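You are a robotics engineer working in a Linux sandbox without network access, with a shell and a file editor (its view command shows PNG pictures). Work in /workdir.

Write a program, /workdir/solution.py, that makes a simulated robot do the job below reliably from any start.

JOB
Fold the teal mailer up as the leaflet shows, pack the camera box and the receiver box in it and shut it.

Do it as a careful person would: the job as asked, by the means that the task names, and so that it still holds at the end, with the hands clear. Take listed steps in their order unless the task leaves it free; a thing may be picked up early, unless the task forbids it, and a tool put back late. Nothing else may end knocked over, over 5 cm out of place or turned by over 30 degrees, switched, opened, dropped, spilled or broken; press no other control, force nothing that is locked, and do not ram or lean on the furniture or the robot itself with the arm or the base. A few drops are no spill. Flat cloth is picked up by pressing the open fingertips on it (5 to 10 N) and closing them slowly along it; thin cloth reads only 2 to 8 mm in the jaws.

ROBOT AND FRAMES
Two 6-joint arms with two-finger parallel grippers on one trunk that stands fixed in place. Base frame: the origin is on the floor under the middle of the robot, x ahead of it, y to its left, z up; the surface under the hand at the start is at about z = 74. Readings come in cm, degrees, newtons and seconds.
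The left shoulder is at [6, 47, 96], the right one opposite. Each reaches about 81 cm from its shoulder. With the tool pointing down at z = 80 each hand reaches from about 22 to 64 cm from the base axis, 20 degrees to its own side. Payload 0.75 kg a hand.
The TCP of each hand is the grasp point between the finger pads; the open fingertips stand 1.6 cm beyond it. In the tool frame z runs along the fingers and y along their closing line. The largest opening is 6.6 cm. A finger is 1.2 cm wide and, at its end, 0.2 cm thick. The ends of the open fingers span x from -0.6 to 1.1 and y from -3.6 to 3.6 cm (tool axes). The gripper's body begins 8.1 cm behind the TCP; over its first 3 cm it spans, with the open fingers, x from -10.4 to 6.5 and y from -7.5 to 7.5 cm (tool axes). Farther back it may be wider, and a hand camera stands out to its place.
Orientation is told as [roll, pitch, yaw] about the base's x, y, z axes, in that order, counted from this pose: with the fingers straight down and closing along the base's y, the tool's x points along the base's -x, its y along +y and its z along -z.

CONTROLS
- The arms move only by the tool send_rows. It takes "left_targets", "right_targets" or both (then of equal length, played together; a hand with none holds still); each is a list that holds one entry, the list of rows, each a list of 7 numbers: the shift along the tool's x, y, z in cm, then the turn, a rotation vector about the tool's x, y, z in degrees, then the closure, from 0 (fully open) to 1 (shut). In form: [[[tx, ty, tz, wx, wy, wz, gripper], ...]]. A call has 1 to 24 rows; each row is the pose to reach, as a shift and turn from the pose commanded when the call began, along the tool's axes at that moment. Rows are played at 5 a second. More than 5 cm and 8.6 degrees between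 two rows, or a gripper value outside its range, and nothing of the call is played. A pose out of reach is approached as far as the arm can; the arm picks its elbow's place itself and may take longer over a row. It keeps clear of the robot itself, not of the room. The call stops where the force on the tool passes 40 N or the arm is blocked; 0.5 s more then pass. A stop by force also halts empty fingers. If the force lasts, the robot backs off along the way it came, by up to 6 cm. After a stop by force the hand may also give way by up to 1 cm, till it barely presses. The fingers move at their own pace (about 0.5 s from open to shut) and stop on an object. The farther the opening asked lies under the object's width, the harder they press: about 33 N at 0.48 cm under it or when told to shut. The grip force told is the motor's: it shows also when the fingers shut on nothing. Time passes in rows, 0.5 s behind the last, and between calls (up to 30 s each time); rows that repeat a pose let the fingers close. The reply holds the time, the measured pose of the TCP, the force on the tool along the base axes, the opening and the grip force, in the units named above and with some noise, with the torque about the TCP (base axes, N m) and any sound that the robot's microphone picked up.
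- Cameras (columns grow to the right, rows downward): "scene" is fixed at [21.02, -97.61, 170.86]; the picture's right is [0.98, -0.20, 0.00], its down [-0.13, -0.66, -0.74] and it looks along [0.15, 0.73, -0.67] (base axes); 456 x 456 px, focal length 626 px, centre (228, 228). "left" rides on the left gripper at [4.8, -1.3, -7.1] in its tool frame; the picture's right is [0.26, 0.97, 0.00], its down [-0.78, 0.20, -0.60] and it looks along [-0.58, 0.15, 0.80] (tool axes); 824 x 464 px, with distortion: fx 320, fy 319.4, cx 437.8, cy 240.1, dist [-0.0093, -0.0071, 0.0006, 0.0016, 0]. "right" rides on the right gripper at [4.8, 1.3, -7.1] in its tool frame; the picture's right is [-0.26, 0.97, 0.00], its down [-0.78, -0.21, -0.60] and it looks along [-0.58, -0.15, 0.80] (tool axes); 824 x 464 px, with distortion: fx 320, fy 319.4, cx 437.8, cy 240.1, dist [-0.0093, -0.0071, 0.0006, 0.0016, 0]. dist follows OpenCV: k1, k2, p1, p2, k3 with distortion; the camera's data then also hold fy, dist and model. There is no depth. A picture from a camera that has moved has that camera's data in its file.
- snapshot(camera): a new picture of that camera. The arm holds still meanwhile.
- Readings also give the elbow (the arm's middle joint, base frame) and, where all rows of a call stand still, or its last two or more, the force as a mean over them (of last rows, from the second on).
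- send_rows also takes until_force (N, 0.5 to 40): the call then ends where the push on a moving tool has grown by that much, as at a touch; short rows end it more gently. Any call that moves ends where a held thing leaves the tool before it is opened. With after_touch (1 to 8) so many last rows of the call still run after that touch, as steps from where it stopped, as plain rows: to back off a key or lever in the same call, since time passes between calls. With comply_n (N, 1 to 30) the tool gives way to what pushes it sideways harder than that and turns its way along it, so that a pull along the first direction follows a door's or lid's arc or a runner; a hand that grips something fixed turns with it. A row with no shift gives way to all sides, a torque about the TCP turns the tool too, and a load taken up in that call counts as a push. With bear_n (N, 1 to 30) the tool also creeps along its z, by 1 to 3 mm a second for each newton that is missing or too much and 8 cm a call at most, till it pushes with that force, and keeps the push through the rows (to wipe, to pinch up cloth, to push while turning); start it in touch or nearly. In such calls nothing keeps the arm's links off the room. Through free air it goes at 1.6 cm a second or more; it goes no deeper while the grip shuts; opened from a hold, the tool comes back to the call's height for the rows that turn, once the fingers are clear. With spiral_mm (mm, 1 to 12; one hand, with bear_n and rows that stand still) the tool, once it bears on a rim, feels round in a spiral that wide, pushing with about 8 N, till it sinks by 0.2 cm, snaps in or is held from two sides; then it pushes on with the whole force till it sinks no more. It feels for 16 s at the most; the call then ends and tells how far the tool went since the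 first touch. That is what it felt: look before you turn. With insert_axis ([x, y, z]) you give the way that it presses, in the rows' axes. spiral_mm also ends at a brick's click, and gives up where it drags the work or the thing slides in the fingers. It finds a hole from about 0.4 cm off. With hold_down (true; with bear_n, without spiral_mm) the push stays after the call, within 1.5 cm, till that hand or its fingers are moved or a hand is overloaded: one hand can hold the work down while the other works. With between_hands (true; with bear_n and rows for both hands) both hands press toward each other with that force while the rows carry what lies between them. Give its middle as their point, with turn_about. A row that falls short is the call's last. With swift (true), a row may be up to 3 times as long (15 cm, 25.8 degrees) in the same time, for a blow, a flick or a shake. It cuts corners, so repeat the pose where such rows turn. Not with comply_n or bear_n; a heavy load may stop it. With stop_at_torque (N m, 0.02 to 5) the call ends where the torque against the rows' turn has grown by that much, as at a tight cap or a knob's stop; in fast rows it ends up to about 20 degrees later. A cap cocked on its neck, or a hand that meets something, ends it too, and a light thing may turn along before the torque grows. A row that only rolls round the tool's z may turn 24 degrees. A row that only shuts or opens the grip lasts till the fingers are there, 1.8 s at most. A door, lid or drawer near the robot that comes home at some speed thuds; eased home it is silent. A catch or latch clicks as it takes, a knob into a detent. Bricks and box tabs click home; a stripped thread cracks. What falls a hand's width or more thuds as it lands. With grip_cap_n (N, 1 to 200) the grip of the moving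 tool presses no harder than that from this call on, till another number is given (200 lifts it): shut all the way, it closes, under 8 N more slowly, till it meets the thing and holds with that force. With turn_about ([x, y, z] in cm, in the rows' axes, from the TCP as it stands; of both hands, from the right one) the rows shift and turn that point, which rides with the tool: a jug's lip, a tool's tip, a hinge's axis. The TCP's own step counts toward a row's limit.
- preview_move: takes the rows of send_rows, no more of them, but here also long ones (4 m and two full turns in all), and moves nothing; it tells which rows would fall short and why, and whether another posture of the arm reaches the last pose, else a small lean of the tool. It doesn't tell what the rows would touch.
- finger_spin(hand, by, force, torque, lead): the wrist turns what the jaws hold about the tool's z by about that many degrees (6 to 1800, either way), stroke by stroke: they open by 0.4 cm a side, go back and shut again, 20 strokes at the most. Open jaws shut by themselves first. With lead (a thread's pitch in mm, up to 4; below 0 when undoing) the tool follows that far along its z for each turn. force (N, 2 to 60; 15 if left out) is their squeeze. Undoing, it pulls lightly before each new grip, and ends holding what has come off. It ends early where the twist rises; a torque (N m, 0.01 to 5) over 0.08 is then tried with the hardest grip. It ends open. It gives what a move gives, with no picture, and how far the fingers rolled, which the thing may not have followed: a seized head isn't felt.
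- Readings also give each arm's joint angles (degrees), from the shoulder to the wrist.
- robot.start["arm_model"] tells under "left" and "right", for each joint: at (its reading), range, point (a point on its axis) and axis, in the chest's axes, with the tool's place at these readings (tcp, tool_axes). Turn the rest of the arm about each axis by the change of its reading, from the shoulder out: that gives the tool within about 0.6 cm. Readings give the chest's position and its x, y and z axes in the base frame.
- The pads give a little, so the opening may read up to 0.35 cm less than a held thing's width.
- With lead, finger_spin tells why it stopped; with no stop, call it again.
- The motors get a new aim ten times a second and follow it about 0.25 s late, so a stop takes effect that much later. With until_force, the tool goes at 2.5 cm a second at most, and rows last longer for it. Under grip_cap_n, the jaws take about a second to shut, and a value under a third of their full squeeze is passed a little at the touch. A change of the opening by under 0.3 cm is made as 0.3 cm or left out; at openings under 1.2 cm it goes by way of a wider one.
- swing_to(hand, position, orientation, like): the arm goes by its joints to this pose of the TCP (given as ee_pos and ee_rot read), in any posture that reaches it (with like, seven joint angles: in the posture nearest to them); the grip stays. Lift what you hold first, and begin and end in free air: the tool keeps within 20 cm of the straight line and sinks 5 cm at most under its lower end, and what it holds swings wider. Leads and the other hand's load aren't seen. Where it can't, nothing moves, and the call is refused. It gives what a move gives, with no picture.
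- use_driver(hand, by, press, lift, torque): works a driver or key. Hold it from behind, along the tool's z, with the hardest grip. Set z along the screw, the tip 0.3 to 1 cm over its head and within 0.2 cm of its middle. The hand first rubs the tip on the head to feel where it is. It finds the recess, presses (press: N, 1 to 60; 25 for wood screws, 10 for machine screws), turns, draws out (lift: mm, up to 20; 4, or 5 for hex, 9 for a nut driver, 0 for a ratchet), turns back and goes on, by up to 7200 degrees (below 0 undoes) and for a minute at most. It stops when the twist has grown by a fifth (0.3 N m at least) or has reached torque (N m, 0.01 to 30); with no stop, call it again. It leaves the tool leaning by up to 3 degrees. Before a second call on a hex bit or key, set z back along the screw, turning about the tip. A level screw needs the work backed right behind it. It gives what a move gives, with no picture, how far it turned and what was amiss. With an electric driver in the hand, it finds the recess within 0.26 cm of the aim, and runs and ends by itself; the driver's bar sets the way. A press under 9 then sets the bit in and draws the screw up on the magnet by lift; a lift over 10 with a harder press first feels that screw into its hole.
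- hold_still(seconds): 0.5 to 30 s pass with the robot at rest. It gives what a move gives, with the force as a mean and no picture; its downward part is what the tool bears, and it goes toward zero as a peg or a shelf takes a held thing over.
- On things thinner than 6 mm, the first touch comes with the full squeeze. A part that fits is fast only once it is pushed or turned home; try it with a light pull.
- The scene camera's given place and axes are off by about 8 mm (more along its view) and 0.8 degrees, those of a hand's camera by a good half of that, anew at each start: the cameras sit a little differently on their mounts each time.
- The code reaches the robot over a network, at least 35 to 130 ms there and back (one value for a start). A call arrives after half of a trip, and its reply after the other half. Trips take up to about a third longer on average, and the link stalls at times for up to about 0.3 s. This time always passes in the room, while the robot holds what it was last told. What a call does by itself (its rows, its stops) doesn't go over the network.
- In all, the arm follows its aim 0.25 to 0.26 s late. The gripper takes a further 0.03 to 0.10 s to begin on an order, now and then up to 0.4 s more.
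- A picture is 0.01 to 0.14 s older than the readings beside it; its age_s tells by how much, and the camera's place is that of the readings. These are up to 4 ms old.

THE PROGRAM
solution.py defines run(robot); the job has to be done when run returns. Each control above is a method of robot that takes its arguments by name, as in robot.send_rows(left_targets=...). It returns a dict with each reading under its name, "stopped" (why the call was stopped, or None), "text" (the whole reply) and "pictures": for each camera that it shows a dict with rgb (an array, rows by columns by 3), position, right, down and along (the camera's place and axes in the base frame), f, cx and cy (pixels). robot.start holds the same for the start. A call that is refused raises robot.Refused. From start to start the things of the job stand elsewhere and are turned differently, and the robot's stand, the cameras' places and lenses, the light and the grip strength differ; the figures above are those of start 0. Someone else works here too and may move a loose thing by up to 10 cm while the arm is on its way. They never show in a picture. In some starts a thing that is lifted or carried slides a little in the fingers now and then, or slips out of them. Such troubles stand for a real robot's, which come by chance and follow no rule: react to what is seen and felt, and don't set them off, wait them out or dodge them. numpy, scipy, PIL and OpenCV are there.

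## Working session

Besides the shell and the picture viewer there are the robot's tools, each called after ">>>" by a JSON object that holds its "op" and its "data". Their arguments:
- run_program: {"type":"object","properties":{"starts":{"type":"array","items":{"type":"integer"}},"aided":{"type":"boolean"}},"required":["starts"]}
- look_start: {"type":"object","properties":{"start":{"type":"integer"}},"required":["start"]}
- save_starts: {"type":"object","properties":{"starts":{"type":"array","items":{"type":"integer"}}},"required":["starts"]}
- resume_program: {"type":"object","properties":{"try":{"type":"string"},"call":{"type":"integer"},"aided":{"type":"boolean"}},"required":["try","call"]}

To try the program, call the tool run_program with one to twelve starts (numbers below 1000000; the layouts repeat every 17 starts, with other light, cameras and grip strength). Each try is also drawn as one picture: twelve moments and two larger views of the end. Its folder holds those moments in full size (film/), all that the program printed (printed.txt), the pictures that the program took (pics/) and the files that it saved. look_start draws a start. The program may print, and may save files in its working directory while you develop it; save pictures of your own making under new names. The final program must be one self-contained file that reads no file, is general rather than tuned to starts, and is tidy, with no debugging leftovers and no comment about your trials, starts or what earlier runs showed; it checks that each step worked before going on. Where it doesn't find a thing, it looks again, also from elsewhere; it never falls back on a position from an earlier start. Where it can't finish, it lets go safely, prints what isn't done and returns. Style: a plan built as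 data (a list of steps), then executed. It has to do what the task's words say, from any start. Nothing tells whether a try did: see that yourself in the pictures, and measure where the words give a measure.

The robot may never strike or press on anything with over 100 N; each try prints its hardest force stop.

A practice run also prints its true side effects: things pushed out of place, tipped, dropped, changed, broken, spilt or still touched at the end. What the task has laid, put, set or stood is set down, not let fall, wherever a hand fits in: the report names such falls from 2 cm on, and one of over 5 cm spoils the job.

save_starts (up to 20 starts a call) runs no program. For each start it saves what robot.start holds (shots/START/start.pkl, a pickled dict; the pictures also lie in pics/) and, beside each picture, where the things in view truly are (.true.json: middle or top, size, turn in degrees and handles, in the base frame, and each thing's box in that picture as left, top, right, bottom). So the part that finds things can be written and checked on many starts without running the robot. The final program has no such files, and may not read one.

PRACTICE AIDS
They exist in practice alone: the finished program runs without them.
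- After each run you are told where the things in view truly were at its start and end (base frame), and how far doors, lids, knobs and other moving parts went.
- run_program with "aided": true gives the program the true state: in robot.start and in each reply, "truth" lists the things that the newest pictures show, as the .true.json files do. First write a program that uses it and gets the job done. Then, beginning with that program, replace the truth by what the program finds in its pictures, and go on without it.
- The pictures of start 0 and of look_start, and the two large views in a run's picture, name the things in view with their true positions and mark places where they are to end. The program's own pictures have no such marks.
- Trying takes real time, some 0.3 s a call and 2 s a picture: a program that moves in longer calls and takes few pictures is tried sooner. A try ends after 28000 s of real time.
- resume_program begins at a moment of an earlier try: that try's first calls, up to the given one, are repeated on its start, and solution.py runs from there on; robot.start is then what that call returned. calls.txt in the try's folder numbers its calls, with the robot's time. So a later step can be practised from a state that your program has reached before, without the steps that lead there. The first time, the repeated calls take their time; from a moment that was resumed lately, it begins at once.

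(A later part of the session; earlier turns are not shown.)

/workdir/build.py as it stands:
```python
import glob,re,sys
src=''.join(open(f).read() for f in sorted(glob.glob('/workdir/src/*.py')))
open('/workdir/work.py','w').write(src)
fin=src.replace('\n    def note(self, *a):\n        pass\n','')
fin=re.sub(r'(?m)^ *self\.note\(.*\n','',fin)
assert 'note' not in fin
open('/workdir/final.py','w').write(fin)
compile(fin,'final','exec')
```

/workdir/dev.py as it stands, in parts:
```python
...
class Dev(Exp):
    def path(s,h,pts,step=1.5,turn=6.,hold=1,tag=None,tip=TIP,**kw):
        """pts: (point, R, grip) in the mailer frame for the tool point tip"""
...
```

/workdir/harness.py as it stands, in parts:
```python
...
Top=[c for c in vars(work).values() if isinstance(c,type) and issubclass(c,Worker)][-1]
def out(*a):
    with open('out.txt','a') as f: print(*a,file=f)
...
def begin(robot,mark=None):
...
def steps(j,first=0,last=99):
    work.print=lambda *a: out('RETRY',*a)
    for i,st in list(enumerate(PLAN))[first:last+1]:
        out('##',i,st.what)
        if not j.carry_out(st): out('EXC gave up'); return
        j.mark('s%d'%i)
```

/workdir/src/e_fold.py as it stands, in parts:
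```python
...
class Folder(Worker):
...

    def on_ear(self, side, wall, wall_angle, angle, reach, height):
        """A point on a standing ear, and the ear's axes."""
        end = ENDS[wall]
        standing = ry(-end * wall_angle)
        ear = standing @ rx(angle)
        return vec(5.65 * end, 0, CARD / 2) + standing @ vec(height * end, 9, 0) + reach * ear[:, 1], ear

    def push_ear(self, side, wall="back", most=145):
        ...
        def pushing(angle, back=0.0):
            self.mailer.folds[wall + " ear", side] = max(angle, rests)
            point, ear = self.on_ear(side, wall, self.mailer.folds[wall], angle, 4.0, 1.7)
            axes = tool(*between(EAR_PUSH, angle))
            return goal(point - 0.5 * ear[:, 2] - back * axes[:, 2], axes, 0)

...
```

```bash
cd /workdir; cat > lint.py <<'E'
import ast,re,collections
src=open('final.py').read(); t=ast.parse(src)
words=collections.Counter(re.findall(r'[A-Za-z_]\w*',src))
for n in ast.walk(t):
    if isinstance(n,(ast.FunctionDef,ast.ClassDef)) and words[n.name]<2: print('unused def',n.name)
    if isinstance(n,ast.FunctionDef):
        st={x.id for x in ast.walk(n) if isinstance(x,ast.Name) and isinstance(x.ctx,ast.Store)}|{a.arg for a in n.args.args}
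        ld={x.id for x in ast.walk(n) if isinstance(x,ast.Name) and isinstance(x.ctx,ast.Load)}
        u=st-ld-{'_','self'}
        if u: print(n.name,'unused',u)
for n in t.body:
    if isinstance(n,ast.Assign):
        for x in ast.walk(n.targets[0]):
            if isinstance(x,ast.Name) and words[x.id]<2: print('unused const',x.id)
print(re.findall(r'\n\n\n\n|[ \t]+\n',src))
E
python3 lint.py; cat > solution.py <<'E'
import sys; sys.path.insert(0,'/workdir')
from harness import *
@guarded
def run(robot):
    j=begin(robot); steps(j)
E
cp solution.py dev_solution.py; head -c 2500 sim.py
```

```text
unused def run
on_ear unused {'side'}
unused const JOINT_RANGE
[]
"""offline check: python3 sim.py [x y a]  (runs solution.py with ideal arms; prints tight spots)"""
import sys,os,inspect
from harness import *
def seg(a,b): a,b=vec(*a),vec(*b); return list(np.linspace(a,b,2+int(np.linalg.norm(b-a)/.8)))
def handpts(w):
    P=[];N=[]
    def add(n,p): P.extend(p); N.extend([n]*len(p))
    for sy in (-1,1):
        for x0,x1 in ((-.28,-2.2),(.72,2.6)):
            for y0,y1 in ((w/2,w/2),(w/2+.2,w/2+3)):
                l=seg((x0,sy*y0,1.57),(x1,sy*y1,-6)); add('tip',l[:5]); add('finger',l[5:])
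    for x in (-2,2):
        for z in (-6.7,-8.5): add('rail',seg((x,-7.5,z),(x,7.5,z)))
    for y in (-2.3,2.3):
        for z in (-9.5,-14): add('mount',seg((-3,y,z),(-10.4,y,z)))
        add('cam',seg((6.5,y,-7.2),(6.5,y,-10.5))+seg((3,y,-7.2),(6.5,y,-7.2)))
    for a in range(0,360,45): add('wrist',seg((4*cos(a),4*sin(a),-9),(4*cos(a),4*sin(a),-23)))
    return np.array(P),np.array(N)
def paneldist(m,P):
    F=m.frames(); o={}
    for n,pa in PANELS.items():
        L=(P-F[n][1])@F[n][0]; V=np.array(pa.outline); E=np.roll(V,-1,0)-V; D=L[:,None,:2]-V
        t=np.clip((D*E).sum(2)/(E*E).sum(1),0,1); d=np.linalg.norm(D-t[...,None]*E,axis=2).min(1)
        c=((V[:,1]>L[:,1:2])!=((V+E)[:,1]>L[:,1:2]))&(D[...,0]<E[:,0]*D[...,1]/np.where(E[:,1]==0,1e-9,E[:,1]))
        o[n]=np.hypot(np.where(c.sum(1)%2,0,d),L[:,2]-.15)-.15
    return o
class Fake:
    fake=1
    class Refused(Exception): pass
    def __init__(s,place): s.start=pickle.load(open('/workdir/shots/6/start.pkl','rb')); s.place=place; s.calls=s.rows=0; s.W={}
    def hold_still(s,**k): return {}
    snapshot=hold_still
    def attach(s,j):
        s.j=j; b=j.body; s.start.pop('truth',0); j.robot.m=None
        if j.mailer is None or len(sys.argv)>3: j.mailer=Mailer(s.place)
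        def survey():
            j.rest()
            for side,a in j.arms.items():
                for q in SURVEY: b.sweep({a:q},OPEN)
                j.rest(side)
        j.survey=survey; PLAN[0]=PLAN[0]._replace(action=lambda j:survey()); work.area_in_tray=lambda *a:20; b.anchor=lambda a:None; b.settle=lambda *a,**k:None; b.play=s.play
        j.hand_view=j.scene_view=j.truth=j.note=j.mark=j.photo=lambda *a,**k:None; j.fake=True
        def look(*sides,unsure=()):
            for n in unsure: j.mailer.folds[n]=float(np.clip(j.mailer.folds[n],min(unsure[n]),max(unsure[n])) if n in('front','back','lid','tuck') else np.median(unsure[n]))
            return 999
        j.look=look
        BX=[float(x) fo
```

```bash
cd /workdir; grep -n JOINT_RANGE *.py | grep -v -E '^(work|final)' | cut -c1-120; python3 - <<'E'
from ed import sub
import re
s=open('src/a_base.py').read()
line=re.search(r'JOINT_RANGE = .*\n',s).group(0)
open('src/a_base.py','w').write(s.replace(line,''))
h=open('harness.py').read()
open('harness.py','w').write(h.replace("def out(*a):",line+"def out(*a):",1))
s=open('src/e_fold.py').read()
s=s.replace('def on_ear(self, side, wall,','def on_ear(self, wall,').replace('self.on_ear(side, wall,','self.on_ear(wall,')
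open('src/e_fold.py','w').write(s)
E
python3 build.py; python3 lint.py; python3 sim.py 2>&1 | tail -40 | cut -c1-150; tail -5 out.txt
```

```text
opt.py:9:    c['q4']=(abs(q[4])-10)/5; c['lim']=(np.minimum(q-JOINT_RANGE[:,0],JOINT_RANGE[:,1]-q).min()-3)/4; c['far']=
sim.py:78:                m=np.minimum(q-JOINT_RANGE[:,0],JOINT_RANGE[:,1]-q)
t2.py:16:    if q[4]<25 or abs(q[5])>125 or abs(q[3])>80 or (np.minimum(q-JOINT_RANGE[:,0],JOINT_RANGE[:,1]-q)<12).any()
unused def run
[]
fold_wall:969 raise_wall:1440 carry_out:1514 {l finger-LBe: 0.3, l table: 1.3, l finger-LFe: 0.5, l cam-Lw: 1.0}
fold_wall:972 raise_wall:1440 carry_out:1514 {l finger-LBe: 0.3, l table: 1.3}
inspect:772 raise_wall:1442 carry_out:1514 {l SWtip-Lw: 1.1}
fold_wall:959 raise_wall:1440 carry_out:1514 {l jump: 24.1}
fold_wall:974 raise_wall:1440 carry_out:1514 {l table: 1.3}
slide:909 lay:1434 carry_out:1514 {l mount-Lid: -0.1, l mount-Lw: -0.1, r mount-Lid: -0.1, r mount-Rw: -0.1}
square_ear:1018 fold_ears:1450 carry_out:1514 {l finger-F: 0.4, r finger-F: 0.4}
square_ear:1021 fold_ears:1450 carry_out:1514 {l finger-F: 0.4, r finger-F: 0.4}
push_ear:996 fold_ears:1452 carry_out:1514 {l finger-LFe: 0.3, l rail-F: 1.0, r finger-RFe: 0.3, r rail-F: 1.0}
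push_ear:1000 fold_ears:1452 carry_out:1514 {l finger-LFe: 0.5, r finger-RFe: 0.5}
square_ear:1013 fold_ears:1453 carry_out:1514 {l SWtip-LFe: 1.6, r SWtip-RFe: 1.6}
square_ear:1022 fold_ears:1453 carry_out:1514 {l finger-LFe: 0.4, r finger-RFe: 0.4}
press:861 hold:936 close_side:1464 {r SWcam-T: 2.2, l SWcam-T: 1.5, l SWcam-Lid: 1.8, l SWcam-Lw: 2.0}
roll_wall:1050 close_side:1466 carry_out:1514 {l SWtip-Li: 2.1, r SWtip-Ri: 2.1}
roll_wall:1061 close_side:1466 carry_out:1514 {l finger-Li: 0.0, r finger-Ri: 0.0}
roll_wall:1063 close_side:1466 carry_out:1514 {hands tip/rail: 2.0, hands rail/tip: 2.0}
rise:725 reach_over:1074 close_side:1467 {r rail-Li: 0.5, l rail-Ri: 0.5}
reach_over:1076 close_side:1467 carry_out:1514 {r cam-Lid: 1.0, hands rail/rail: 2.1, l cam-T: 0.7, l cam-Lid: 0.5}
lock_wall:1115 close_side:1474 carry_out:1514 {r cam-Lid: 0.4, l cam-Lid: 0.1, l cam-T: 0.9}
lock_wall:1121 close_side:1474 carry_out:1514 {r cam-Lid: 0.3, hands finger/rail: 0.9, r finger-Li: 0.1, hands tip/finger: 0.5, l cam-Lid: 0.0, hands 
lock_wall:1122 close_side:1474 carry_out:1514 {r cam-Lid: 0.3, hands finger/rail: 1.7, hands tip/finger: 0.9, l cam-Lid: 0.0, hands rail/finger: 1.7, 
rise:725 lock_wall:1126 close_side:1474 {r cam-Lid: 0.4, l cam-Lid: 0.1, l cam-T: 1.0}
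inspect:772 close_side:1478 carry_out:1514 {r SWcam-Lid: 1.8, r SWcam-T: 1.2, l SWcam-Lid: 1.8, l SWcam-T: 1.2}
pack:1285 carry_out:1514 {l cam-Lid: 1.0, l cam-T: 1.0, r cam-Lid: 1.0, r cam-T: 1.0}
pack:1288 carry_out:1514 {l cam-Lid: 1.0, l cam-T: 1.1, r cam-Lid: 1.0, r cam-T: 1.1}
pack:1290 carry_out:1514 {l cam-Lid: 1.0, r cam-Lid: 1.0}
pack:1291 carry_out:1514 {l cam-Lid: 1.1, r cam-Lid: 1.1}
pinch:1326 enter_wings:1333 fold_wings:1487 {r finger-Rw: 0.3}
pinch:1326 enter_wings:1335 fold_wings:1487 {r finger-Rw: 0.4, hands rail/rail: 1.3, r mount-T: 1.2}
pinch:1326 enter_wings:1336 fold_wings:1487 {r finger-Rw: 0.3, hands rail/rail: 1.3, r mount-T: 1.2}
pinch:1326 enter_wings:1338 fold_wings:1487 {r mount-T: 1.2, r finger-Rw: 0.3, hands rail/rail: 1.6, l finger-T: 0.3}
pinch:1326 enter_wings:1339 fold_wings:1487 {r mount-T: 1.2, hands rail/rail: 1.7}
pinch:1326 enter_wings:1340 fold_wings:1487 {hands rail/rail: 1.7}
rise:725 enter_wings:1341 fold_wings:1487 {hands rail/rail: 1.9}
crease_tuck:1367 shut_lid:1496 carry_out:1514 {r SWtip-T: 1.9}
calls 323 rows 3414tail: cannot open 'out.txt' for reading: No such file or directory
```

```bash
cd /workdir; cp final.py solution.py; cp final.py old/final_113.py; cp -r src old/src_113
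```

```text
(no output)
```

>>> {"op": "run_program", "data": {"starts": [1000,1001,1002,1003,1004,1005,1006,1007,1008,1009,1010,1011], "aided": false}}

```text
start 1000: the program ran to its end; ended at 1089 s after 539 calls; force stops 1, the hardest at 40 N; side effects: none; picture: runs/113_start1000/film.png
truly, at the start (base frame, cm): teal mailer middle [31.6, 2.2, 74.1], turned -128.0 degrees; camera box middle [36.0, 37.3, 75.0], turned 158.0 degrees; teal mailer inside top [31.9, 1.9, 74.3], turned -128.0 degrees; receiver box middle [36.6, -32.0, 74.9], turned -101.0 degrees; teal mailer right back ear middle [31.4, -12.2, 74.1], turned to 0.0 degrees (shut 90.0, open 0.0); teal mailer right lid wing middle [38.9, -16.9, 74.1], turned to 0.0 degrees (shut 90.0, open 0.0); teal mailer back wall middle [38.6, -3.2, 74.1], turned to -0.0 degrees (shut 90.0, open 0.0); teal mailer right outer wall middle [23.9, -7.7, 74.1], turned to -0.0 degrees (shut 90.0, open 0.0); teal mailer right wall top middle [21.8, -10.4, 74.1], turned to 0.0 degrees (shut 90.0, open 0.0); teal mailer lid middle [45.4, -8.6, 74.1], turned to -0.0 degrees (shut 90.0, open 0.0); teal mailer right inner wall middle [19.7, -13.1, 74.1], turned to 0.0 degrees (shut 90.0, open 0.0); teal mailer right front ear middle [17.7, -1.5, 74.1], turned to -0.0 degrees (shut 90.0, open 0.0); teal mailer tuck flap middle [51.9, -13.7, 74.1], turned to -0.0 degrees (shut 90.0, open 0.0); teal mailer left front ear middle [31.9, 16.6, 74.1], turned to -0.0 degrees (shut 90.0, open 0.0); teal mailer front wall middle [24.7, 7.6, 74.1], turned to 0.0 degrees (shut 90.0, open 0.0); teal mailer left back ear middle [45.5, 5.9, 74.1], turned to 0.0 degrees (shut 90.0, open 0.0)
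truly, at the end (base frame, cm): teal mailer left wall top middle [40.2, 8.8, 80.4], turned to 92.7 degrees (shut 90.0, open 0.0); teal mailer right wall top middle [40.9, -9.2, 80.4], turned to 93.1 degrees (shut 90.0, open 0.0); teal mailer left lid wing middle [40.4, 8.1, 77.9], turned to 88.8 degrees (shut 90.0, open 0.0); teal mailer left outer wall middle [40.2, 9.2, 77.3], turned to 89.6 degrees (shut 90.0, open 0.0); teal mailer right lid wing middle [41.0, -8.4, 77.9], turned to 89.0 degrees (shut 90.0, open 0.0); teal mailer left inner wall middle [40.3, 8.5, 77.3], turned to 86.8 degrees (shut 90.0, open 0.0); teal mailer right outer wall middle [40.9, -9.5, 77.3], turned to 89.6 degrees (shut 90.0, open 0.0); teal mailer right inner wall middle [40.9, -8.8, 77.3], turned to 86.2 degrees (shut 90.0, open 0.0); teal mailer lid middle [40.6, -0.2, 80.2], turned to 91.5 degrees (shut 90.0, open 0.0); teal mailer front wall middle [34.9, -0.4, 77.3], turned to 89.3 degrees (shut 90.0, open 0.0); teal mailer tuck flap middle [35.2, -0.4, 77.2], turned to 88.1 degrees (shut 90.0, open 0.0); teal mailer back wall middle [46.2, 0.0, 77.3], turned to 90.9 degrees (shut 90.0, open 0.0)
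truly, parts that move: teal mailer right back ear turns from 90 (shut) to 0 (open) degrees: 0 at the start, -14.1 to 140.6 on the way, 89.5 at the end; teal mailer right lid wing turns from 90 (shut) to 0 (open) degrees: 0 at the start, 0 to 92.4 on the way, 89 at the end; teal mailer back wall turns from 90 (shut) to 0 (open) degrees: -0 at the start, -0 to 142.6 on the way, 90.9 at the end; teal mailer right outer wall turns from 90 (shut) to 0 (open) degrees: -0 at the start, -14.7 to 90.4 on the way, 89.6 at the end; teal mailer right wall top turns from 90 (shut) to 0 (open) degrees: 0 at the start, -0.6 to 98.2 on the way, 93.1 at the end; teal mailer lid turns from 90 (shut) to 0 (open) degrees: -0 at the start, -0.3 to 91.5 on the way, 91.5 at the end; teal mailer right inner wall turns from 90 (shut) to 0 (open) degrees: 0 at the start, 0 to 109.1 on the way, 86.2 at the end; teal mailer right front ear turns from 90 (shut) to 0 (open) degrees: -0 at the start, -38.7 to 140 on the way, 89.5 at the end
Trouble at 'fold the front wall up': a move was cut short: stopped in row 2 (right hand): the force on the tool passed its limit at 40 N (the readings are from after the stop); the commanded pose is now the measured one.
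The mailer is folded, packed and shut.

start 1001: the program ran to its end; ended at 1055 s after 531 calls; force stops 0; side effects: none; picture: runs/113_start1001/film.png
truly, at the start (base frame, cm): teal mailer middle [32.2, 5.6, 74.1], turned -97.0 degrees; camera box middle [37.2, 39.4, 75.0], turned -154.0 degrees; teal mailer inside top [32.6, 5.5, 74.3], turned -97.0 degrees; receiver box middle [29.9, -22.4, 74.9], turned -36.0 degrees; teal mailer left wall top middle [34.1, 21.4, 74.1], turned to 0.0 degrees (shut 90.0, open 0.0); teal mailer left inner wall middle [34.5, 24.9, 74.1], turned to 0.0 degrees (shut 90.0, open 0.0); teal mailer left outer wall middle [33.7, 18.0, 74.1], turned to -0.0 degrees (shut 90.0, open 0.0); teal mailer left back ear middle [42.2, 16.0, 74.1], turned to 0.0 degrees (shut 90.0, open 0.0); teal mailer left front ear middle [25.0, 18.0, 74.1], turned to -0.0 degrees (shut 90.0, open 0.0); teal mailer left lid wing middle [50.8, 14.0, 74.1], turned to 0.0 degrees (shut 90.0, open 0.0); teal mailer back wall middle [41.0, 4.6, 74.1], turned to -0.0 degrees (shut 90.0, open 0.0); teal mailer front wall middle [23.5, 6.6, 74.1], turned to 0.0 degrees (shut 90.0, open 0.0); teal mailer right outer wall middle [30.8, -6.8, 74.1], turned to -0.0 degrees (shut 90.0, open 0.0); teal mailer right wall top middle [30.4, -10.3, 74.1], turned to 0.0 degrees (shut 90.0, open 0.0); teal mailer right front ear middle [22.3, -4.9, 74.1], turned to -0.0 degrees (shut 90.0, open 0.0); teal mailer right inner wall middle [30.0, -13.7, 74.1], turned to 0.0 degrees (shut 90.0, open 0.0)
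truly, at the end (base frame, cm): teal mailer right wall top middle [40.0, -9.8, 80.4], turned to 92.5 degrees (shut 90.0, open 0.0); teal mailer left wall top middle [39.6, 8.2, 80.4], turned to 93.7 degrees (shut 90.0, open 0.0); teal mailer right lid wing middle [40.1, -9.1, 77.9], turned to 89.0 degrees (shut 90.0, open 0.0); teal mailer right outer wall middle [40.0, -10.2, 77.3], turned to 89.6 degrees (shut 90.0, open 0.0); teal mailer right inner wall middle [40.0, -9.5, 77.3], turned to 86.9 degrees (shut 90.0, open 0.0); teal mailer left lid wing middle [39.7, 7.5, 77.9], turned to 88.0 degrees (shut 90.0, open 0.0); teal mailer left outer wall middle [39.6, 8.5, 77.3], turned to 89.6 degrees (shut 90.0, open 0.0); teal mailer left inner wall middle [39.6, 7.9, 77.3], turned to 86.7 degrees (shut 90.0, open 0.0); teal mailer lid middle [39.9, -0.8, 80.2], turned to 91.5 degrees (shut 90.0, open 0.0); teal mailer front wall middle [34.1, -0.9, 77.3], turned to 89.3 degrees (shut 90.0, open 0.0); teal mailer tuck flap middle [34.4, -0.9, 77.2], turned to 88.1 degrees (shut 90.0, open 0.0); teal mailer back wall middle [45.4, -0.7, 77.3], turned to 90.9 degrees (shut 90.0, open 0.0)
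truly, parts that move: teal mailer left wall top turns from 90 (shut) to 0 (open) degrees: 0 at the start, -0.7 to 95.7 on the way, 93.7 at the end; teal mailer left inner wall turns from 90 (shut) to 0 (open) degrees: 0 at the start, -0.2 to 108.5 on the way, 86.7 at the end; teal mailer left outer wall turns from 90 (shut) to 0 (open) degrees: -0 at the start, -1.2 to 90.4 on the way, 89.6 at the end; teal mailer left back ear turns from 90 (shut) to 0 (open) degrees: 0 at the start, -75.6 to 143.1 on the way, 89.5 at the end; teal mailer left front ear turns from 90 (shut) to 0 (open) degrees: -0 at the start, -46.5 to 141.3 on the way, 89.5 at the end; teal mailer left lid wing turns from 90 (shut) to 0 (open) degrees: 0 at the start, 0 to 91.5 on the way, 88 at the end; teal mailer back wall turns from 90 (shut) to 0 (open) degrees: -0 at the start, -0 to 141.8 on the way, 90.9 at the end; teal mailer front wall turns from 90 (shut) to 0 (open) degrees: 0 at the start, 0 to 150.6 on the way, 89.3 at the end
The mailer is folded, packed and shut.

start 1002: the program ran to its end; ended at 1077 s after 520 calls; force stops 0; side effects: none; picture: runs/113_start1002/film.png
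truly, at the start (base frame, cm): teal mailer middle [29.1, 5.7, 74.1], turned -94.0 degrees; camera box middle [31.6, 38.6, 75.0], turned -93.0 degrees; teal mailer inside top [29.5, 5.7, 74.3], turned -94.0 degrees; receiver box middle [29.5, -24.1, 74.9], turned -87.0 degrees; teal mailer left back ear middle [38.5, 16.6, 74.1], turned to 0.0 degrees (shut 90.0, open 0.0); teal mailer left inner wall middle [30.4, 25.1, 74.1], turned to 0.0 degrees (shut 90.0, open 0.0); teal mailer left wall top middle [30.2, 21.6, 74.1], turned to 0.0 degrees (shut 90.0, open 0.0); teal mailer left lid wing middle [47.2, 15.0, 74.1], turned to 0.0 degrees (shut 90.0, open 0.0); teal mailer left outer wall middle [29.9, 18.2, 74.1], turned to -0.0 degrees (shut 90.0, open 0.0); teal mailer back wall middle [37.9, 5.1, 74.1], turned to -0.0 degrees (shut 90.0, open 0.0); teal mailer left front ear middle [21.2, 17.8, 74.1], turned to -0.0 degrees (shut 90.0, open 0.0); teal mailer lid middle [46.5, 4.5, 74.1], turned to -0.0 degrees (shut 90.0, open 0.0); teal mailer right outer wall middle [28.2, -6.8, 74.1], turned to -0.0 degrees (shut 90.0, open 0.0); teal mailer right wall top middle [27.9, -10.3, 74.1], turned to 0.0 degrees (shut 90.0, open 0.0); teal mailer right inner wall middle [27.7, -13.7, 74.1], turned to 0.0 degrees (shut 90.0, open 0.0); teal mailer right back ear middle [36.9, -6.4, 74.1], turned to 0.0 degrees (shut 90.0, open 0.0)
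truly, at the end (base frame, cm): teal mailer right wall top middle [41.1, -9.3, 80.4], turned to 93.0 degrees (shut 90.0, open 0.0); teal mailer left wall top middle [40.7, 8.7, 80.4], turned to 93.6 degrees (shut 90.0, open 0.0); teal mailer right lid wing middle [41.2, -8.5, 77.9], turned to 89.0 degrees (shut 90.0, open 0.0); teal mailer right outer wall middle [41.1, -9.6, 77.3], turned to 89.6 degrees (shut 90.0, open 0.0); teal mailer right inner wall middle [41.1, -8.9, 77.3], turned to 86.4 degrees (shut 90.0, open 0.0); teal mailer left lid wing middle [40.9, 8.0, 77.9], turned to 88.2 degrees (shut 90.0, open 0.0); teal mailer left outer wall middle [40.7, 9.1, 77.3], turned to 89.6 degrees (shut 90.0, open 0.0); teal mailer left inner wall middle [40.7, 8.4, 77.3], turned to 86.5 degrees (shut 90.0, open 0.0); teal mailer lid middle [41.0, -0.3, 80.2], turned to 91.5 degrees (shut 90.0, open 0.0); teal mailer front wall middle [35.2, -0.4, 77.3], turned to 89.3 degrees (shut 90.0, open 0.0); teal mailer tuck flap middle [35.6, -0.4, 77.2], turned to 88.1 degrees (shut 90.0, open 0.0); teal mailer back wall middle [46.5, -0.2, 77.3], turned to 90.9 degrees (shut 90.0, open 0.0)
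truly, parts that move: teal mailer left back ear turns from 90 (shut) to 0 (open) degrees: 0 at the start, -76.3 to 144.4 on the way, 89.5 at the end; teal mailer left inner wall turns from 90 (shut) to 0 (open) degrees: 0 at the start, 0 to 109.7 on the way, 86.5 at the end; teal mailer left wall top turns from 90 (shut) to 0 (open) degrees: 0 at the start, -0.6 to 94.2 on the way, 93.6 at the end; teal mailer left lid wing turns from 90 (shut) to 0 (open) degrees: 0 at the start, 0 to 92.3 on the way, 88.2 at the end; teal mailer left outer wall turns from 90 (shut) to 0 (open) degrees: -0 at the start, -0.6 to 90.9 on the way, 89.6 at the end; teal mailer back wall turns from 90 (shut) to 0 (open) degrees: -0 at the start, -0 to 142.3 on the way, 90.9 at the end; teal mailer left front ear turns from 90 (shut) to 0 (open) degrees: -0 at the start, -46.3 to 140.4 on the way, 89.5 at the end; teal mailer lid turns from 90 (shut) to 0 (open) degrees: -0 at the start, -0.2 to 91.5 on the way, 91.5 at the end
The mailer is folded, packed and shut.

start 1003: the program ran to its end; ended at 1087 s after 534 calls; force stops 0; side effects: none; picture: runs/113_start1003/film.png
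truly, at the start (base frame, cm): teal mailer middle [32.1, -4.8, 74.1], turned -106.0 degrees; camera box middle [30.7, 27.0, 75.0], turned -41.0 degrees; teal mailer inside top [32.5, -5.0, 74.3], turned -106.0 degrees; receiver box middle [35.9, -34.8, 74.9], turned 179.0 degrees; teal mailer left outer wall middle [35.6, 7.2, 74.1], turned to -0.0 degrees (shut 90.0, open 0.0); teal mailer left wall top middle [36.6, 10.5, 74.1], turned to 0.0 degrees (shut 90.0, open 0.0); teal mailer left inner wall middle [37.5, 13.8, 74.1], turned to 0.0 degrees (shut 90.0, open 0.0); teal mailer left front ear middle [27.0, 8.6, 74.1], turned to -0.0 degrees (shut 90.0, open 0.0); teal mailer left back ear middle [43.7, 3.8, 74.1], turned to 0.0 degrees (shut 90.0, open 0.0); teal mailer front wall middle [23.7, -2.4, 74.1], turned to 0.0 degrees (shut 90.0, open 0.0); teal mailer back wall middle [40.6, -7.3, 74.1], turned to -0.0 degrees (shut 90.0, open 0.0); teal mailer left lid wing middle [51.8, 0.4, 74.1], turned to 0.0 degrees (shut 90.0, open 0.0); teal mailer lid middle [48.9, -9.7, 74.1], turned to -0.0 degrees (shut 90.0, open 0.0); teal mailer right back ear middle [37.3, -18.3, 74.1], turned to 0.0 degrees (shut 90.0, open 0.0); teal mailer right wall top middle [27.7, -20.2, 74.1], turned to 0.0 degrees (shut 90.0, open 0.0); teal mailer right inner wall middle [26.7, -23.5, 74.1], turned to 0.0 degrees (shut 90.0, open 0.0)
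truly, at the end (base frame, cm): teal mailer right wall top middle [41.0, -9.3, 80.4], turned to 93.1 degrees (shut 90.0, open 0.0); teal mailer left wall top middle [40.2, 8.7, 80.4], turned to 94.0 degrees (shut 90.0, open 0.0); teal mailer right lid wing middle [41.1, -8.5, 77.9], turned to 89.0 degrees (shut 90.0, open 0.0); teal mailer right outer wall middle [41.0, -9.6, 77.3], turned to 89.6 degrees (shut 90.0, open 0.0); teal mailer left lid wing middle [40.3, 8.0, 77.9], turned to 88.4 degrees (shut 90.0, open 0.0); teal mailer left outer wall middle [40.2, 9.0, 77.3], turned to 89.6 degrees (shut 90.0, open 0.0); teal mailer right inner wall middle [41.0, -8.9, 77.3], turned to 86.3 degrees (shut 90.0, open 0.0); teal mailer left inner wall middle [40.2, 8.4, 77.3], turned to 86.0 degrees (shut 90.0, open 0.0); teal mailer lid middle [40.6, -0.3, 80.2], turned to 91.5 degrees (shut 90.0, open 0.0); teal mailer front wall middle [34.9, -0.5, 77.3], turned to 89.3 degrees (shut 90.0, open 0.0); teal mailer tuck flap middle [35.2, -0.5, 77.2], turned to 88.1 degrees (shut 90.0, open 0.0); teal mailer back wall middle [46.2, 0.0, 77.3], turned to 90.9 degrees (shut 90.0, open 0.0)
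truly, parts that move: teal mailer left outer wall turns from 90 (shut) to 0 (open) degrees: -0 at the start, -0.9 to 92 on the way, 89.6 at the end; teal mailer left wall top turns from 90 (shut) to 0 (open) degrees: 0 at the start, -0.6 to 94.6 on the way, 94 at the end; teal mailer left inner wall turns from 90 (shut) to 0 (open) degrees: 0 at the start, -1.6 to 107.7 on the way, 86 at the end; teal mailer left front ear turns from 90 (shut) to 0 (open) degrees: -0 at the start, -47.9 to 140.1 on the way, 89.5 at the end; teal mailer left back ear turns from 90 (shut) to 0 (open) degrees: 0 at the start, -76.3 to 141.2 on the way, 89.5 at the end; teal mailer front wall turns from 90 (shut) to 0 (open) degrees: 0 at the start, 0 to 150.7 on the way, 89.3 at the end; teal mailer back wall turns from 90 (shut) to 0 (open) degrees: -0 at the start, -0 to 142.6 on the way, 90.9 at the end; teal mailer left lid wing turns from 90 (shut) to 0 (open) degrees: 0 at the start, 0 to 92.4 on the way, 88.4 at the end
The mailer is folded, packed and shut.

start 1004: the program ran to its end; ended at 1083 s after 540 calls; force stops 0; side effects: none; picture: runs/113_start1004/film.png
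truly, at the start (base frame, cm): teal mailer middle [30.7, -8.3, 74.1], turned -118.0 degrees; camera box middle [30.4, 28.9, 75.0], turned -140.0 degrees; teal mailer inside top [31.0, -8.5, 74.3], turned -118.0 degrees; receiver box middle [34.0, -37.2, 74.9], turned 47.0 degrees; teal mailer left front ear middle [28.3, 5.9, 74.1], turned to -0.0 degrees (shut 90.0, open 0.0); teal mailer right lid wing middle [41.3, -25.7, 74.1], turned to 0.0 degrees (shut 90.0, open 0.0); teal mailer left outer wall middle [36.5, 2.8, 74.1], turned to -0.0 degrees (shut 90.0, open 0.0); teal mailer front wall middle [22.9, -4.2, 74.1], turned to 0.0 degrees (shut 90.0, open 0.0); teal mailer left wall top middle [38.1, 5.9, 74.1], turned to 0.0 degrees (shut 90.0, open 0.0); teal mailer left inner wall middle [39.7, 8.9, 74.1], turned to 0.0 degrees (shut 90.0, open 0.0); teal mailer tuck flap middle [53.5, -20.2, 74.1], turned to -0.0 degrees (shut 90.0, open 0.0); teal mailer right back ear middle [33.1, -22.5, 74.1], turned to 0.0 degrees (shut 90.0, open 0.0); teal mailer left back ear middle [43.7, -2.1, 74.1], turned to 0.0 degrees (shut 90.0, open 0.0); teal mailer lid middle [46.2, -16.4, 74.1], turned to -0.0 degrees (shut 90.0, open 0.0); teal mailer back wall middle [38.5, -12.4, 74.1], turned to -0.0 degrees (shut 90.0, open 0.0); teal mailer right front ear middle [17.7, -14.5, 74.1], turned to -0.0 degrees (shut 90.0, open 0.0)
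truly, at the end (base frame, cm): teal mailer right wall top middle [40.9, -9.3, 80.4], turned to 93.5 degrees (shut 90.0, open 0.0); teal mailer left wall top middle [40.0, 8.7, 80.4], turned to 93.4 degrees (shut 90.0, open 0.0); teal mailer right lid wing middle [40.9, -8.6, 77.9], turned to 89.0 degrees (shut 90.0, open 0.0); teal mailer right outer wall middle [40.9, -9.7, 77.3], turned to 89.6 degrees (shut 90.0, open 0.0); teal mailer right inner wall middle [40.8, -9.0, 77.3], turned to 85.9 degrees (shut 90.0, open 0.0); teal mailer left lid wing middle [40.2, 7.9, 77.9], turned to 88.9 degrees (shut 90.0, open 0.0); teal mailer left outer wall middle [40.0, 9.0, 77.3], turned to 89.6 degrees (shut 90.0, open 0.0); teal mailer left inner wall middle [40.0, 8.3, 77.3], turned to 86.1 degrees (shut 90.0, open 0.0); teal mailer lid middle [40.5, -0.3, 80.2], turned to 91.5 degrees (shut 90.0, open 0.0); teal mailer front wall middle [34.8, -0.6, 77.3], turned to 89.3 degrees (shut 90.0, open 0.0); teal mailer tuck flap middle [35.1, -0.6, 77.2], turned to 88.1 degrees (shut 90.0, open 0.0); teal mailer back wall middle [46.0, -0.1, 77.3], turned to 90.9 degrees (shut 90.0, open 0.0)
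truly, parts that move: teal mailer left front ear turns from 90 (shut) to 0 (open) degrees: -0 at the start, -44.5 to 141.6 on the way, 89.5 at the end; teal mailer right lid wing turns from 90 (shut) to 0 (open) degrees: 0 at the start, 0 to 93 on the way, 89 at the end; teal mailer left outer wall turns from 90 (shut) to 0 (open) degrees: -0 at the start, -0.8 to 90.8 on the way, 89.6 at the end; teal mailer front wall turns from 90 (shut) to 0 (open) degrees: 0 at the start, 0 to 148.9 on the way, 89.3 at the end; teal mailer left wall top turns from 90 (shut) to 0 (open) degrees: 0 at the start, -1.6 to 94.9 on the way, 93.4 at the end; teal mailer left inner wall turns from 90 (shut) to 0 (open) degrees: 0 at the start, 0 to 110.3 on the way, 86.1 at the end; teal mailer tuck flap turns from 90 (shut) to 0 (open) degrees: -0 at the start, -0.1 to 117.5 on the way, 88.1 at the end; teal mailer right back ear turns from 90 (shut) to 0 (open) degrees: 0 at the start, -10 to 143.3 on the way, 89.5 at the end
The mailer is folded, packed and shut.

start 1005: the program ran to its end; ended at 1123 s after 582 calls; force stops 0; side effects: none; picture: runs/113_start1005/film.png
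truly, at the start (base frame, cm): teal mailer middle [29.5, -1.4, 74.1], turned -60.0 degrees; camera box middle [29.9, 28.6, 75.0], turned 31.0 degrees; teal mailer inside top [29.9, -1.2, 74.3], turned -60.0 degrees; receiver box middle [27.3, -28.2, 74.9], turned 94.0 degrees; teal mailer right front ear middle [27.7, -15.7, 74.1], turned to -0.0 degrees (shut 90.0, open 0.0); teal mailer front wall middle [21.9, -5.8, 74.1], turned to 0.0 degrees (shut 90.0, open 0.0); teal mailer left back ear middle [31.3, 12.8, 74.1], turned to 0.0 degrees (shut 90.0, open 0.0); teal mailer right outer wall middle [35.7, -12.3, 74.1], turned to -0.0 degrees (shut 90.0, open 0.0); teal mailer left lid wing middle [39.5, 16.4, 74.1], turned to 0.0 degrees (shut 90.0, open 0.0); teal mailer right wall top middle [37.4, -15.3, 74.1], turned to 0.0 degrees (shut 90.0, open 0.0); teal mailer left outer wall middle [23.3, 9.4, 74.1], turned to -0.0 degrees (shut 90.0, open 0.0); teal mailer left wall top middle [21.6, 12.4, 74.1], turned to 0.0 degrees (shut 90.0, open 0.0); teal mailer left inner wall middle [19.9, 15.4, 74.1], turned to 0.0 degrees (shut 90.0, open 0.0); teal mailer right inner wall middle [39.1, -18.3, 74.1], turned to 0.0 degrees (shut 90.0, open 0.0); teal mailer back wall middle [37.2, 2.9, 74.1], turned to -0.0 degrees (shut 90.0, open 0.0); teal mailer right back ear middle [42.7, -7.1, 74.1], turned to 0.0 degrees (shut 90.0, open 0.0)
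truly, at the end (base frame, cm): teal mailer right wall top middle [40.8, -9.4, 80.4], turned to 93.6 degrees (shut 90.0, open 0.0); teal mailer left wall top middle [40.2, 8.6, 80.4], turned to 93.6 degrees (shut 90.0, open 0.0); teal mailer right lid wing middle [40.9, -8.6, 77.9], turned to 89.0 degrees (shut 90.0, open 0.0); teal mailer right outer wall middle [40.8, -9.7, 77.3], turned to 89.6 degrees (shut 90.0, open 0.0); teal mailer left lid wing middle [40.3, 7.9, 77.9], turned to 88.7 degrees (shut 90.0, open 0.0); teal mailer left outer wall middle [40.2, 9.0, 77.3], turned to 89.6 degrees (shut 90.0, open 0.0); teal mailer right inner wall middle [40.8, -9.0, 77.3], turned to 85.8 degrees (shut 90.0, open 0.0); teal mailer left inner wall middle [40.2, 8.3, 77.3], turned to 86.0 degrees (shut 90.0, open 0.0); teal mailer lid middle [40.5, -0.4, 80.2], turned to 91.5 degrees (shut 90.0, open 0.0); teal mailer front wall middle [34.8, -0.6, 77.3], turned to 89.3 degrees (shut 90.0, open 0.0); teal mailer tuck flap middle [35.1, -0.6, 77.2], turned to 88.1 degrees (shut 90.0, open 0.0); teal mailer back wall middle [46.1, -0.2, 77.3], turned to 90.9 degrees (shut 90.0, open 0.0)
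truly, parts that move: teal mailer right front ear turns from 90 (shut) to 0 (open) degrees: -0 at the start, -32 to 141.5 on the way, 89.5 at the end; teal mailer front wall turns from 90 (shut) to 0 (open) degrees: 0 at the start, 0 to 149.4 on the way, 89.3 at the end; teal mailer left back ear turns from 90 (shut) to 0 (open) degrees: 0 at the start, -76.4 to 143.9 on the way, 89.5 at the end; teal mailer right outer wall turns from 90 (shut) to 0 (open) degrees: -0 at the start, -12.2 to 90.4 on the way, 89.6 at the end; teal mailer left lid wing turns from 90 (shut) to 0 (open) degrees: 0 at the start, 0 to 91.8 on the way, 88.7 at the end; teal mailer right wall top turns from 90 (shut) to 0 (open) degrees: 0 at the start, -0.6 to 99.5 on the way, 93.6 at the end; teal mailer left outer wall turns from 90 (shut) to 0 (open) degrees: -0 at the start, -1 to 90.5 on the way, 89.6 at the end; teal mailer left wall top turns from 90 (shut) to 0 (open) degrees: 0 at the start, -0.6 to 94.9 on the way, 93.6 at the end
Trouble at 'pack the camera box': a box is not in the jaws.
The mailer is folded, packed and shut.

start 1006: the program ran to its end; ended at 1065 s after 520 calls; force stops 0; side effects: none; picture: runs/113_start1006/film.png
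truly, at the start (base frame, cm): teal mailer middle [38.7, -10.4, 74.1], turned -121.0 degrees; camera box middle [36.7, 27.9, 75.0], turned -107.0 degrees; teal mailer inside top [39.0, -10.6, 74.3], turned -121.0 degrees; receiver box middle [42.5, -36.4, 74.9], turned 89.0 degrees; teal mailer left front ear middle [37.2, 3.9, 74.1], turned to -0.0 degrees (shut 90.0, open 0.0); teal mailer left outer wall middle [45.1, 0.3, 74.1], turned to -0.0 degrees (shut 90.0, open 0.0); teal mailer front wall middle [31.1, -5.9, 74.1], turned to 0.0 degrees (shut 90.0, open 0.0); teal mailer left wall top middle [46.9, 3.3, 74.1], turned to 0.0 degrees (shut 90.0, open 0.0); teal mailer left inner wall middle [48.7, 6.2, 74.1], turned to 0.0 degrees (shut 90.0, open 0.0); teal mailer right outer wall middle [32.2, -21.1, 74.1], turned to -0.0 degrees (shut 90.0, open 0.0); teal mailer right back ear middle [40.1, -24.7, 74.1], turned to 0.0 degrees (shut 90.0, open 0.0); teal mailer right wall top middle [30.4, -24.1, 74.1], turned to 0.0 degrees (shut 90.0, open 0.0); teal mailer right inner wall middle [28.6, -27.0, 74.1], turned to 0.0 degrees (shut 90.0, open 0.0); teal mailer right front ear middle [25.3, -15.8, 74.1], turned to -0.0 degrees (shut 90.0, open 0.0); teal mailer back wall middle [46.2, -15.0, 74.1], turned to -0.0 degrees (shut 90.0, open 0.0); teal mailer left back ear middle [52.0, -5.0, 74.1], turned to 0.0 degrees (shut 90.0, open 0.0)
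truly, at the end (base frame, cm): teal mailer right wall top middle [39.9, -9.4, 80.4], turned to 93.0 degrees (shut 90.0, open 0.0); teal mailer left wall top middle [39.6, 8.6, 80.4], turned to 92.8 degrees (shut 90.0, open 0.0); teal mailer right lid wing middle [40.0, -8.6, 77.9], turned to 89.0 degrees (shut 90.0, open 0.0); teal mailer right outer wall middle [39.9, -9.7, 77.3], turned to 89.6 degrees (shut 90.0, open 0.0); teal mailer left lid wing middle [39.7, 7.9, 77.9], turned to 88.9 degrees (shut 90.0, open 0.0); teal mailer left outer wall middle [39.6, 9.0, 77.3], turned to 89.6 degrees (shut 90.0, open 0.0); teal mailer right inner wall middle [39.9, -9.0, 77.3], turned to 86.3 degrees (shut 90.0, open 0.0); teal mailer left inner wall middle [39.6, 8.3, 77.3], turned to 86.7 degrees (shut 90.0, open 0.0); teal mailer lid middle [39.8, -0.4, 80.2], turned to 91.5 degrees (shut 90.0, open 0.0); teal mailer front wall middle [34.1, -0.5, 77.3], turned to 89.3 degrees (shut 90.0, open 0.0); teal mailer tuck flap middle [34.4, -0.5, 77.2], turned to 88.1 degrees (shut 90.0, open 0.0); teal mailer back wall middle [45.3, -0.3, 77.3], turned to 90.9 degrees (shut 90.0, open 0.0)
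truly, parts that move: teal mailer left front ear turns from 90 (shut) to 0 (open) degrees: -0 at the start, -47.4 to 142.5 on the way, 89.5 at the end; teal mailer left outer wall turns from 90 (shut) to 0 (open) degrees: -0 at the start, -0.7 to 90.6 on the way, 89.6 at the end; teal mailer front wall turns from 90 (shut) to 0 (open) degrees: 0 at the start, 0 to 150.6 on the way, 89.3 at the end; teal mailer left wall top turns from 90 (shut) to 0 (open) degrees: 0 at the start, -0.7 to 94.2 on the way, 92.8 at the end; teal mailer left inner wall turns from 90 (shut) to 0 (open) degrees: 0 at the start, 0 to 109.9 on the way, 86.7 at the end; teal mailer right outer wall turns from 90 (shut) to 0 (open) degrees: -0 at the start, -14.7 to 90.4 on the way, 89.6 at the end; teal mailer right back ear turns from 90 (shut) to 0 (open) degrees: 0 at the start, -13.4 to 140.6 on the way, 89.5 at the end; teal mailer right wall top turns from 90 (shut) to 0 (open) degrees: 0 at the start, -0.6 to 99.2 on the way, 93 at the end
The mailer is folded, packed and shut.

start 1007: the program ran to its end; ended at 1057 s after 528 calls; force stops 0; side effects: none; picture: runs/113_start1007/film.png
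truly, at the start (base frame, cm): teal mailer middle [39.2, 18.1, 74.1], turned -53.0 degrees; camera box middle [36.1, 41.1, 75.0], turned 19.0 degrees; teal mailer inside top [39.5, 18.3, 74.3], turned -53.0 degrees; receiver box middle [38.5, -27.1, 74.9], turned 18.0 degrees; teal mailer left back ear middle [39.1, 32.5, 74.1], turned to 0.0 degrees (shut 90.0, open 0.0); teal mailer left outer wall middle [31.6, 28.0, 74.1], turned to -0.0 degrees (shut 90.0, open 0.0); teal mailer left wall top middle [29.5, 30.8, 74.1], turned to 0.0 degrees (shut 90.0, open 0.0); teal mailer right front ear middle [39.3, 3.7, 74.1], turned to -0.0 degrees (shut 90.0, open 0.0); teal mailer left inner wall middle [27.5, 33.5, 74.1], turned to 0.0 degrees (shut 90.0, open 0.0); teal mailer back wall middle [46.2, 23.4, 74.1], turned to -0.0 degrees (shut 90.0, open 0.0); teal mailer left lid wing middle [46.7, 37.0, 74.1], turned to 0.0 degrees (shut 90.0, open 0.0); teal mailer left front ear middle [25.4, 22.0, 74.1], turned to -0.0 degrees (shut 90.0, open 0.0); teal mailer lid middle [53.1, 28.7, 74.1], turned to -0.0 degrees (shut 90.0, open 0.0); teal mailer front wall middle [32.3, 12.8, 74.1], turned to 0.0 degrees (shut 90.0, open 0.0); teal mailer right wall top middle [48.9, 5.4, 74.1], turned to 0.0 degrees (shut 90.0, open 0.0); teal mailer right outer wall middle [46.8, 8.1, 74.1], turned to -0.0 degrees (shut 90.0, open 0.0)
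truly, at the end (base frame, cm): teal mailer left wall top middle [39.7, 8.6, 80.4], turned to 92.8 degrees (shut 90.0, open 0.0); teal mailer right wall top middle [40.6, -9.4, 80.4], turned to 93.5 degrees (shut 90.0, open 0.0); teal mailer left lid wing middle [39.9, 7.8, 77.9], turned to 88.9 degrees (shut 90.0, open 0.0); teal mailer left outer wall middle [39.7, 8.9, 77.3], turned to 89.6 degrees (shut 90.0, open 0.0); teal mailer right lid wing middle [40.7, -8.7, 77.9], turned to 89.0 degrees (shut 90.0, open 0.0); teal mailer right outer wall middle [40.6, -9.8, 77.3], turned to 89.6 degrees (shut 90.0, open 0.0); teal mailer left inner wall middle [39.7, 8.2, 77.3], turned to 86.7 degrees (shut 90.0, open 0.0); teal mailer right inner wall middle [40.6, -9.1, 77.3], turned to 85.9 degrees (shut 90.0, open 0.0); teal mailer lid middle [40.2, -0.4, 80.2], turned to 91.5 degrees (shut 90.0, open 0.0); teal mailer front wall middle [34.5, -0.7, 77.3], turned to 89.3 degrees (shut 90.0, open 0.0); teal mailer tuck flap middle [34.8, -0.7, 77.2], turned to 88.1 degrees (shut 90.0, open 0.0); teal mailer back wall middle [45.7, -0.2, 77.3], turned to 90.9 degrees (shut 90.0, open 0.0)
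truly, parts that move: teal mailer left back ear turns from 90 (shut) to 0 (open) degrees: 0 at the start, -77 to 142.3 on the way, 89.5 at the end; teal mailer left outer wall turns from 90 (shut) to 0 (open) degrees: -0 at the start, -0.8 to 90.4 on the way, 89.6 at the end; teal mailer left wall top turns from 90 (shut) to 0 (open) degrees: 0 at the start, -0.6 to 94.1 on the way, 92.8 at the end; teal mailer right front ear turns from 90 (shut) to 0 (open) degrees: -0 at the start, -38.3 to 140.5 on the way, 89.5 at the end; teal mailer left inner wall turns from 90 (shut) to 0 (open) degrees: 0 at the start, 0 to 107.9 on the way, 86.7 at the end; teal mailer back wall turns from 90 (shut) to 0 (open) degrees: -0 at the start, -0 to 141.6 on the way, 90.9 at the end; teal mailer left lid wing turns from 90 (shut) to 0 (open) degrees: 0 at the start, -0.6 to 91.4 on the way, 88.9 at the end; teal mailer left front ear turns from 90 (shut) to 0 (open) degrees: -0 at the start, -46.9 to 142.3 on the way, 89.5 at the end
The mailer is folded, packed and shut.

start 1008: the program ran to its end; ended at 1051 s after 513 calls; force stops 0; side effects: none; picture: runs/113_start1008/film.png
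truly, at the start (base frame, cm): teal mailer middle [34.5, -10.3, 74.1], turned -119.0 degrees; camera box middle [30.0, 31.8, 75.0], turned -13.0 degrees; teal mailer inside top [34.9, -10.5, 74.3], turned -119.0 degrees; receiver box middle [31.3, -40.9, 74.9], turned 28.0 degrees; teal mailer left front ear middle [32.5, 4.0, 74.1], turned to -0.0 degrees (shut 90.0, open 0.0); teal mailer left outer wall middle [40.6, 0.7, 74.1], turned to -0.0 degrees (shut 90.0, open 0.0); teal mailer left wall top middle [42.2, 3.7, 74.1], turned to 0.0 degrees (shut 90.0, open 0.0); teal mailer left inner wall middle [43.9, 6.7, 74.1], turned to 0.0 degrees (shut 90.0, open 0.0); teal mailer right back ear middle [36.6, -24.5, 74.1], turned to 0.0 degrees (shut 90.0, open 0.0); teal mailer front wall middle [26.9, -6.1, 74.1], turned to 0.0 degrees (shut 90.0, open 0.0); teal mailer right outer wall middle [28.5, -21.3, 74.1], turned to -0.0 degrees (shut 90.0, open 0.0); teal mailer right wall top middle [26.8, -24.3, 74.1], turned to 0.0 degrees (shut 90.0, open 0.0); teal mailer right inner wall middle [25.2, -27.3, 74.1], turned to 0.0 degrees (shut 90.0, open 0.0); teal mailer left back ear middle [47.7, -4.4, 74.1], turned to 0.0 degrees (shut 90.0, open 0.0); teal mailer right lid wing middle [44.8, -27.9, 74.1], turned to 0.0 degrees (shut 90.0, open 0.0); teal mailer back wall middle [42.3, -14.5, 74.1], turned to -0.0 degrees (shut 90.0, open 0.0)
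truly, at the end (base frame, cm): teal mailer right wall top middle [40.7, -9.5, 80.4], turned to 92.7 degrees (shut 90.0, open 0.0); teal mailer left wall top middle [40.0, 8.5, 80.4], turned to 93.4 degrees (shut 90.0, open 0.0); teal mailer right lid wing middle [40.8, -8.7, 77.9], turned to 89.0 degrees (shut 90.0, open 0.0); teal mailer right outer wall middle [40.7, -9.8, 77.3], turned to 89.6 degrees (shut 90.0, open 0.0); teal mailer left lid wing middle [40.1, 7.8, 77.9], turned to 88.7 degrees (shut 90.0, open 0.0); teal mailer right inner wall middle [40.7, -9.1, 77.3], turned to 86.7 degrees (shut 90.0, open 0.0); teal mailer left outer wall middle [39.9, 8.8, 77.3], turned to 89.6 degrees (shut 90.0, open 0.0); teal mailer left inner wall middle [40.0, 8.2, 77.3], turned to 86.3 degrees (shut 90.0, open 0.0); teal mailer lid middle [40.4, -0.5, 80.2], turned to 91.5 degrees (shut 90.0, open 0.0); teal mailer front wall middle [34.7, -0.7, 77.3], turned to 89.2 degrees (shut 90.0, open 0.0); teal mailer tuck flap middle [35.0, -0.7, 77.2], turned to 88.1 degrees (shut 90.0, open 0.0); teal mailer back wall middle [45.9, -0.3, 77.3], turned to 90.9 degrees (shut 90.0, open 0.0)
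truly, parts that move: teal mailer left front ear turns from 90 (shut) to 0 (open) degrees: -0 at the start, -45.2 to 141 on the way, 89.5 at the end; teal mailer left outer wall turns from 90 (shut) to 0 (open) degrees: -0 at the start, -0.6 to 91.4 on the way, 89.6 at the end; teal mailer left wall top turns from 90 (shut) to 0 (open) degrees: 0 at the start, -1.7 to 94.8 on the way, 93.4 at the end; teal mailer left inner wall turns from 90 (shut) to 0 (open) degrees: 0 at the start, 0 to 110.1 on the way, 86.3 at the end; teal mailer right back ear turns from 90 (shut) to 0 (open) degrees: 0 at the start, -12.5 to 144.1 on the way, 89.5 at the end; teal mailer front wall turns from 90 (shut) to 0 (open) degrees: 0 at the start, 0 to 149.8 on the way, 89.2 at the end; teal mailer right outer wall turns from 90 (shut) to 0 (open) degrees: -0 at the start, -14.3 to 90.4 on the way, 89.6 at the end; teal mailer right wall top turns from 90 (shut) to 0 (open) degrees: 0 at the start, -1.2 to 98.3 on the way, 92.7 at the end
The mailer is folded, packed and shut.

start 1009: the program ran to its end; ended at 1069 s after 529 calls; force stops 0; side effects: none; picture: runs/113_start1009/film.png
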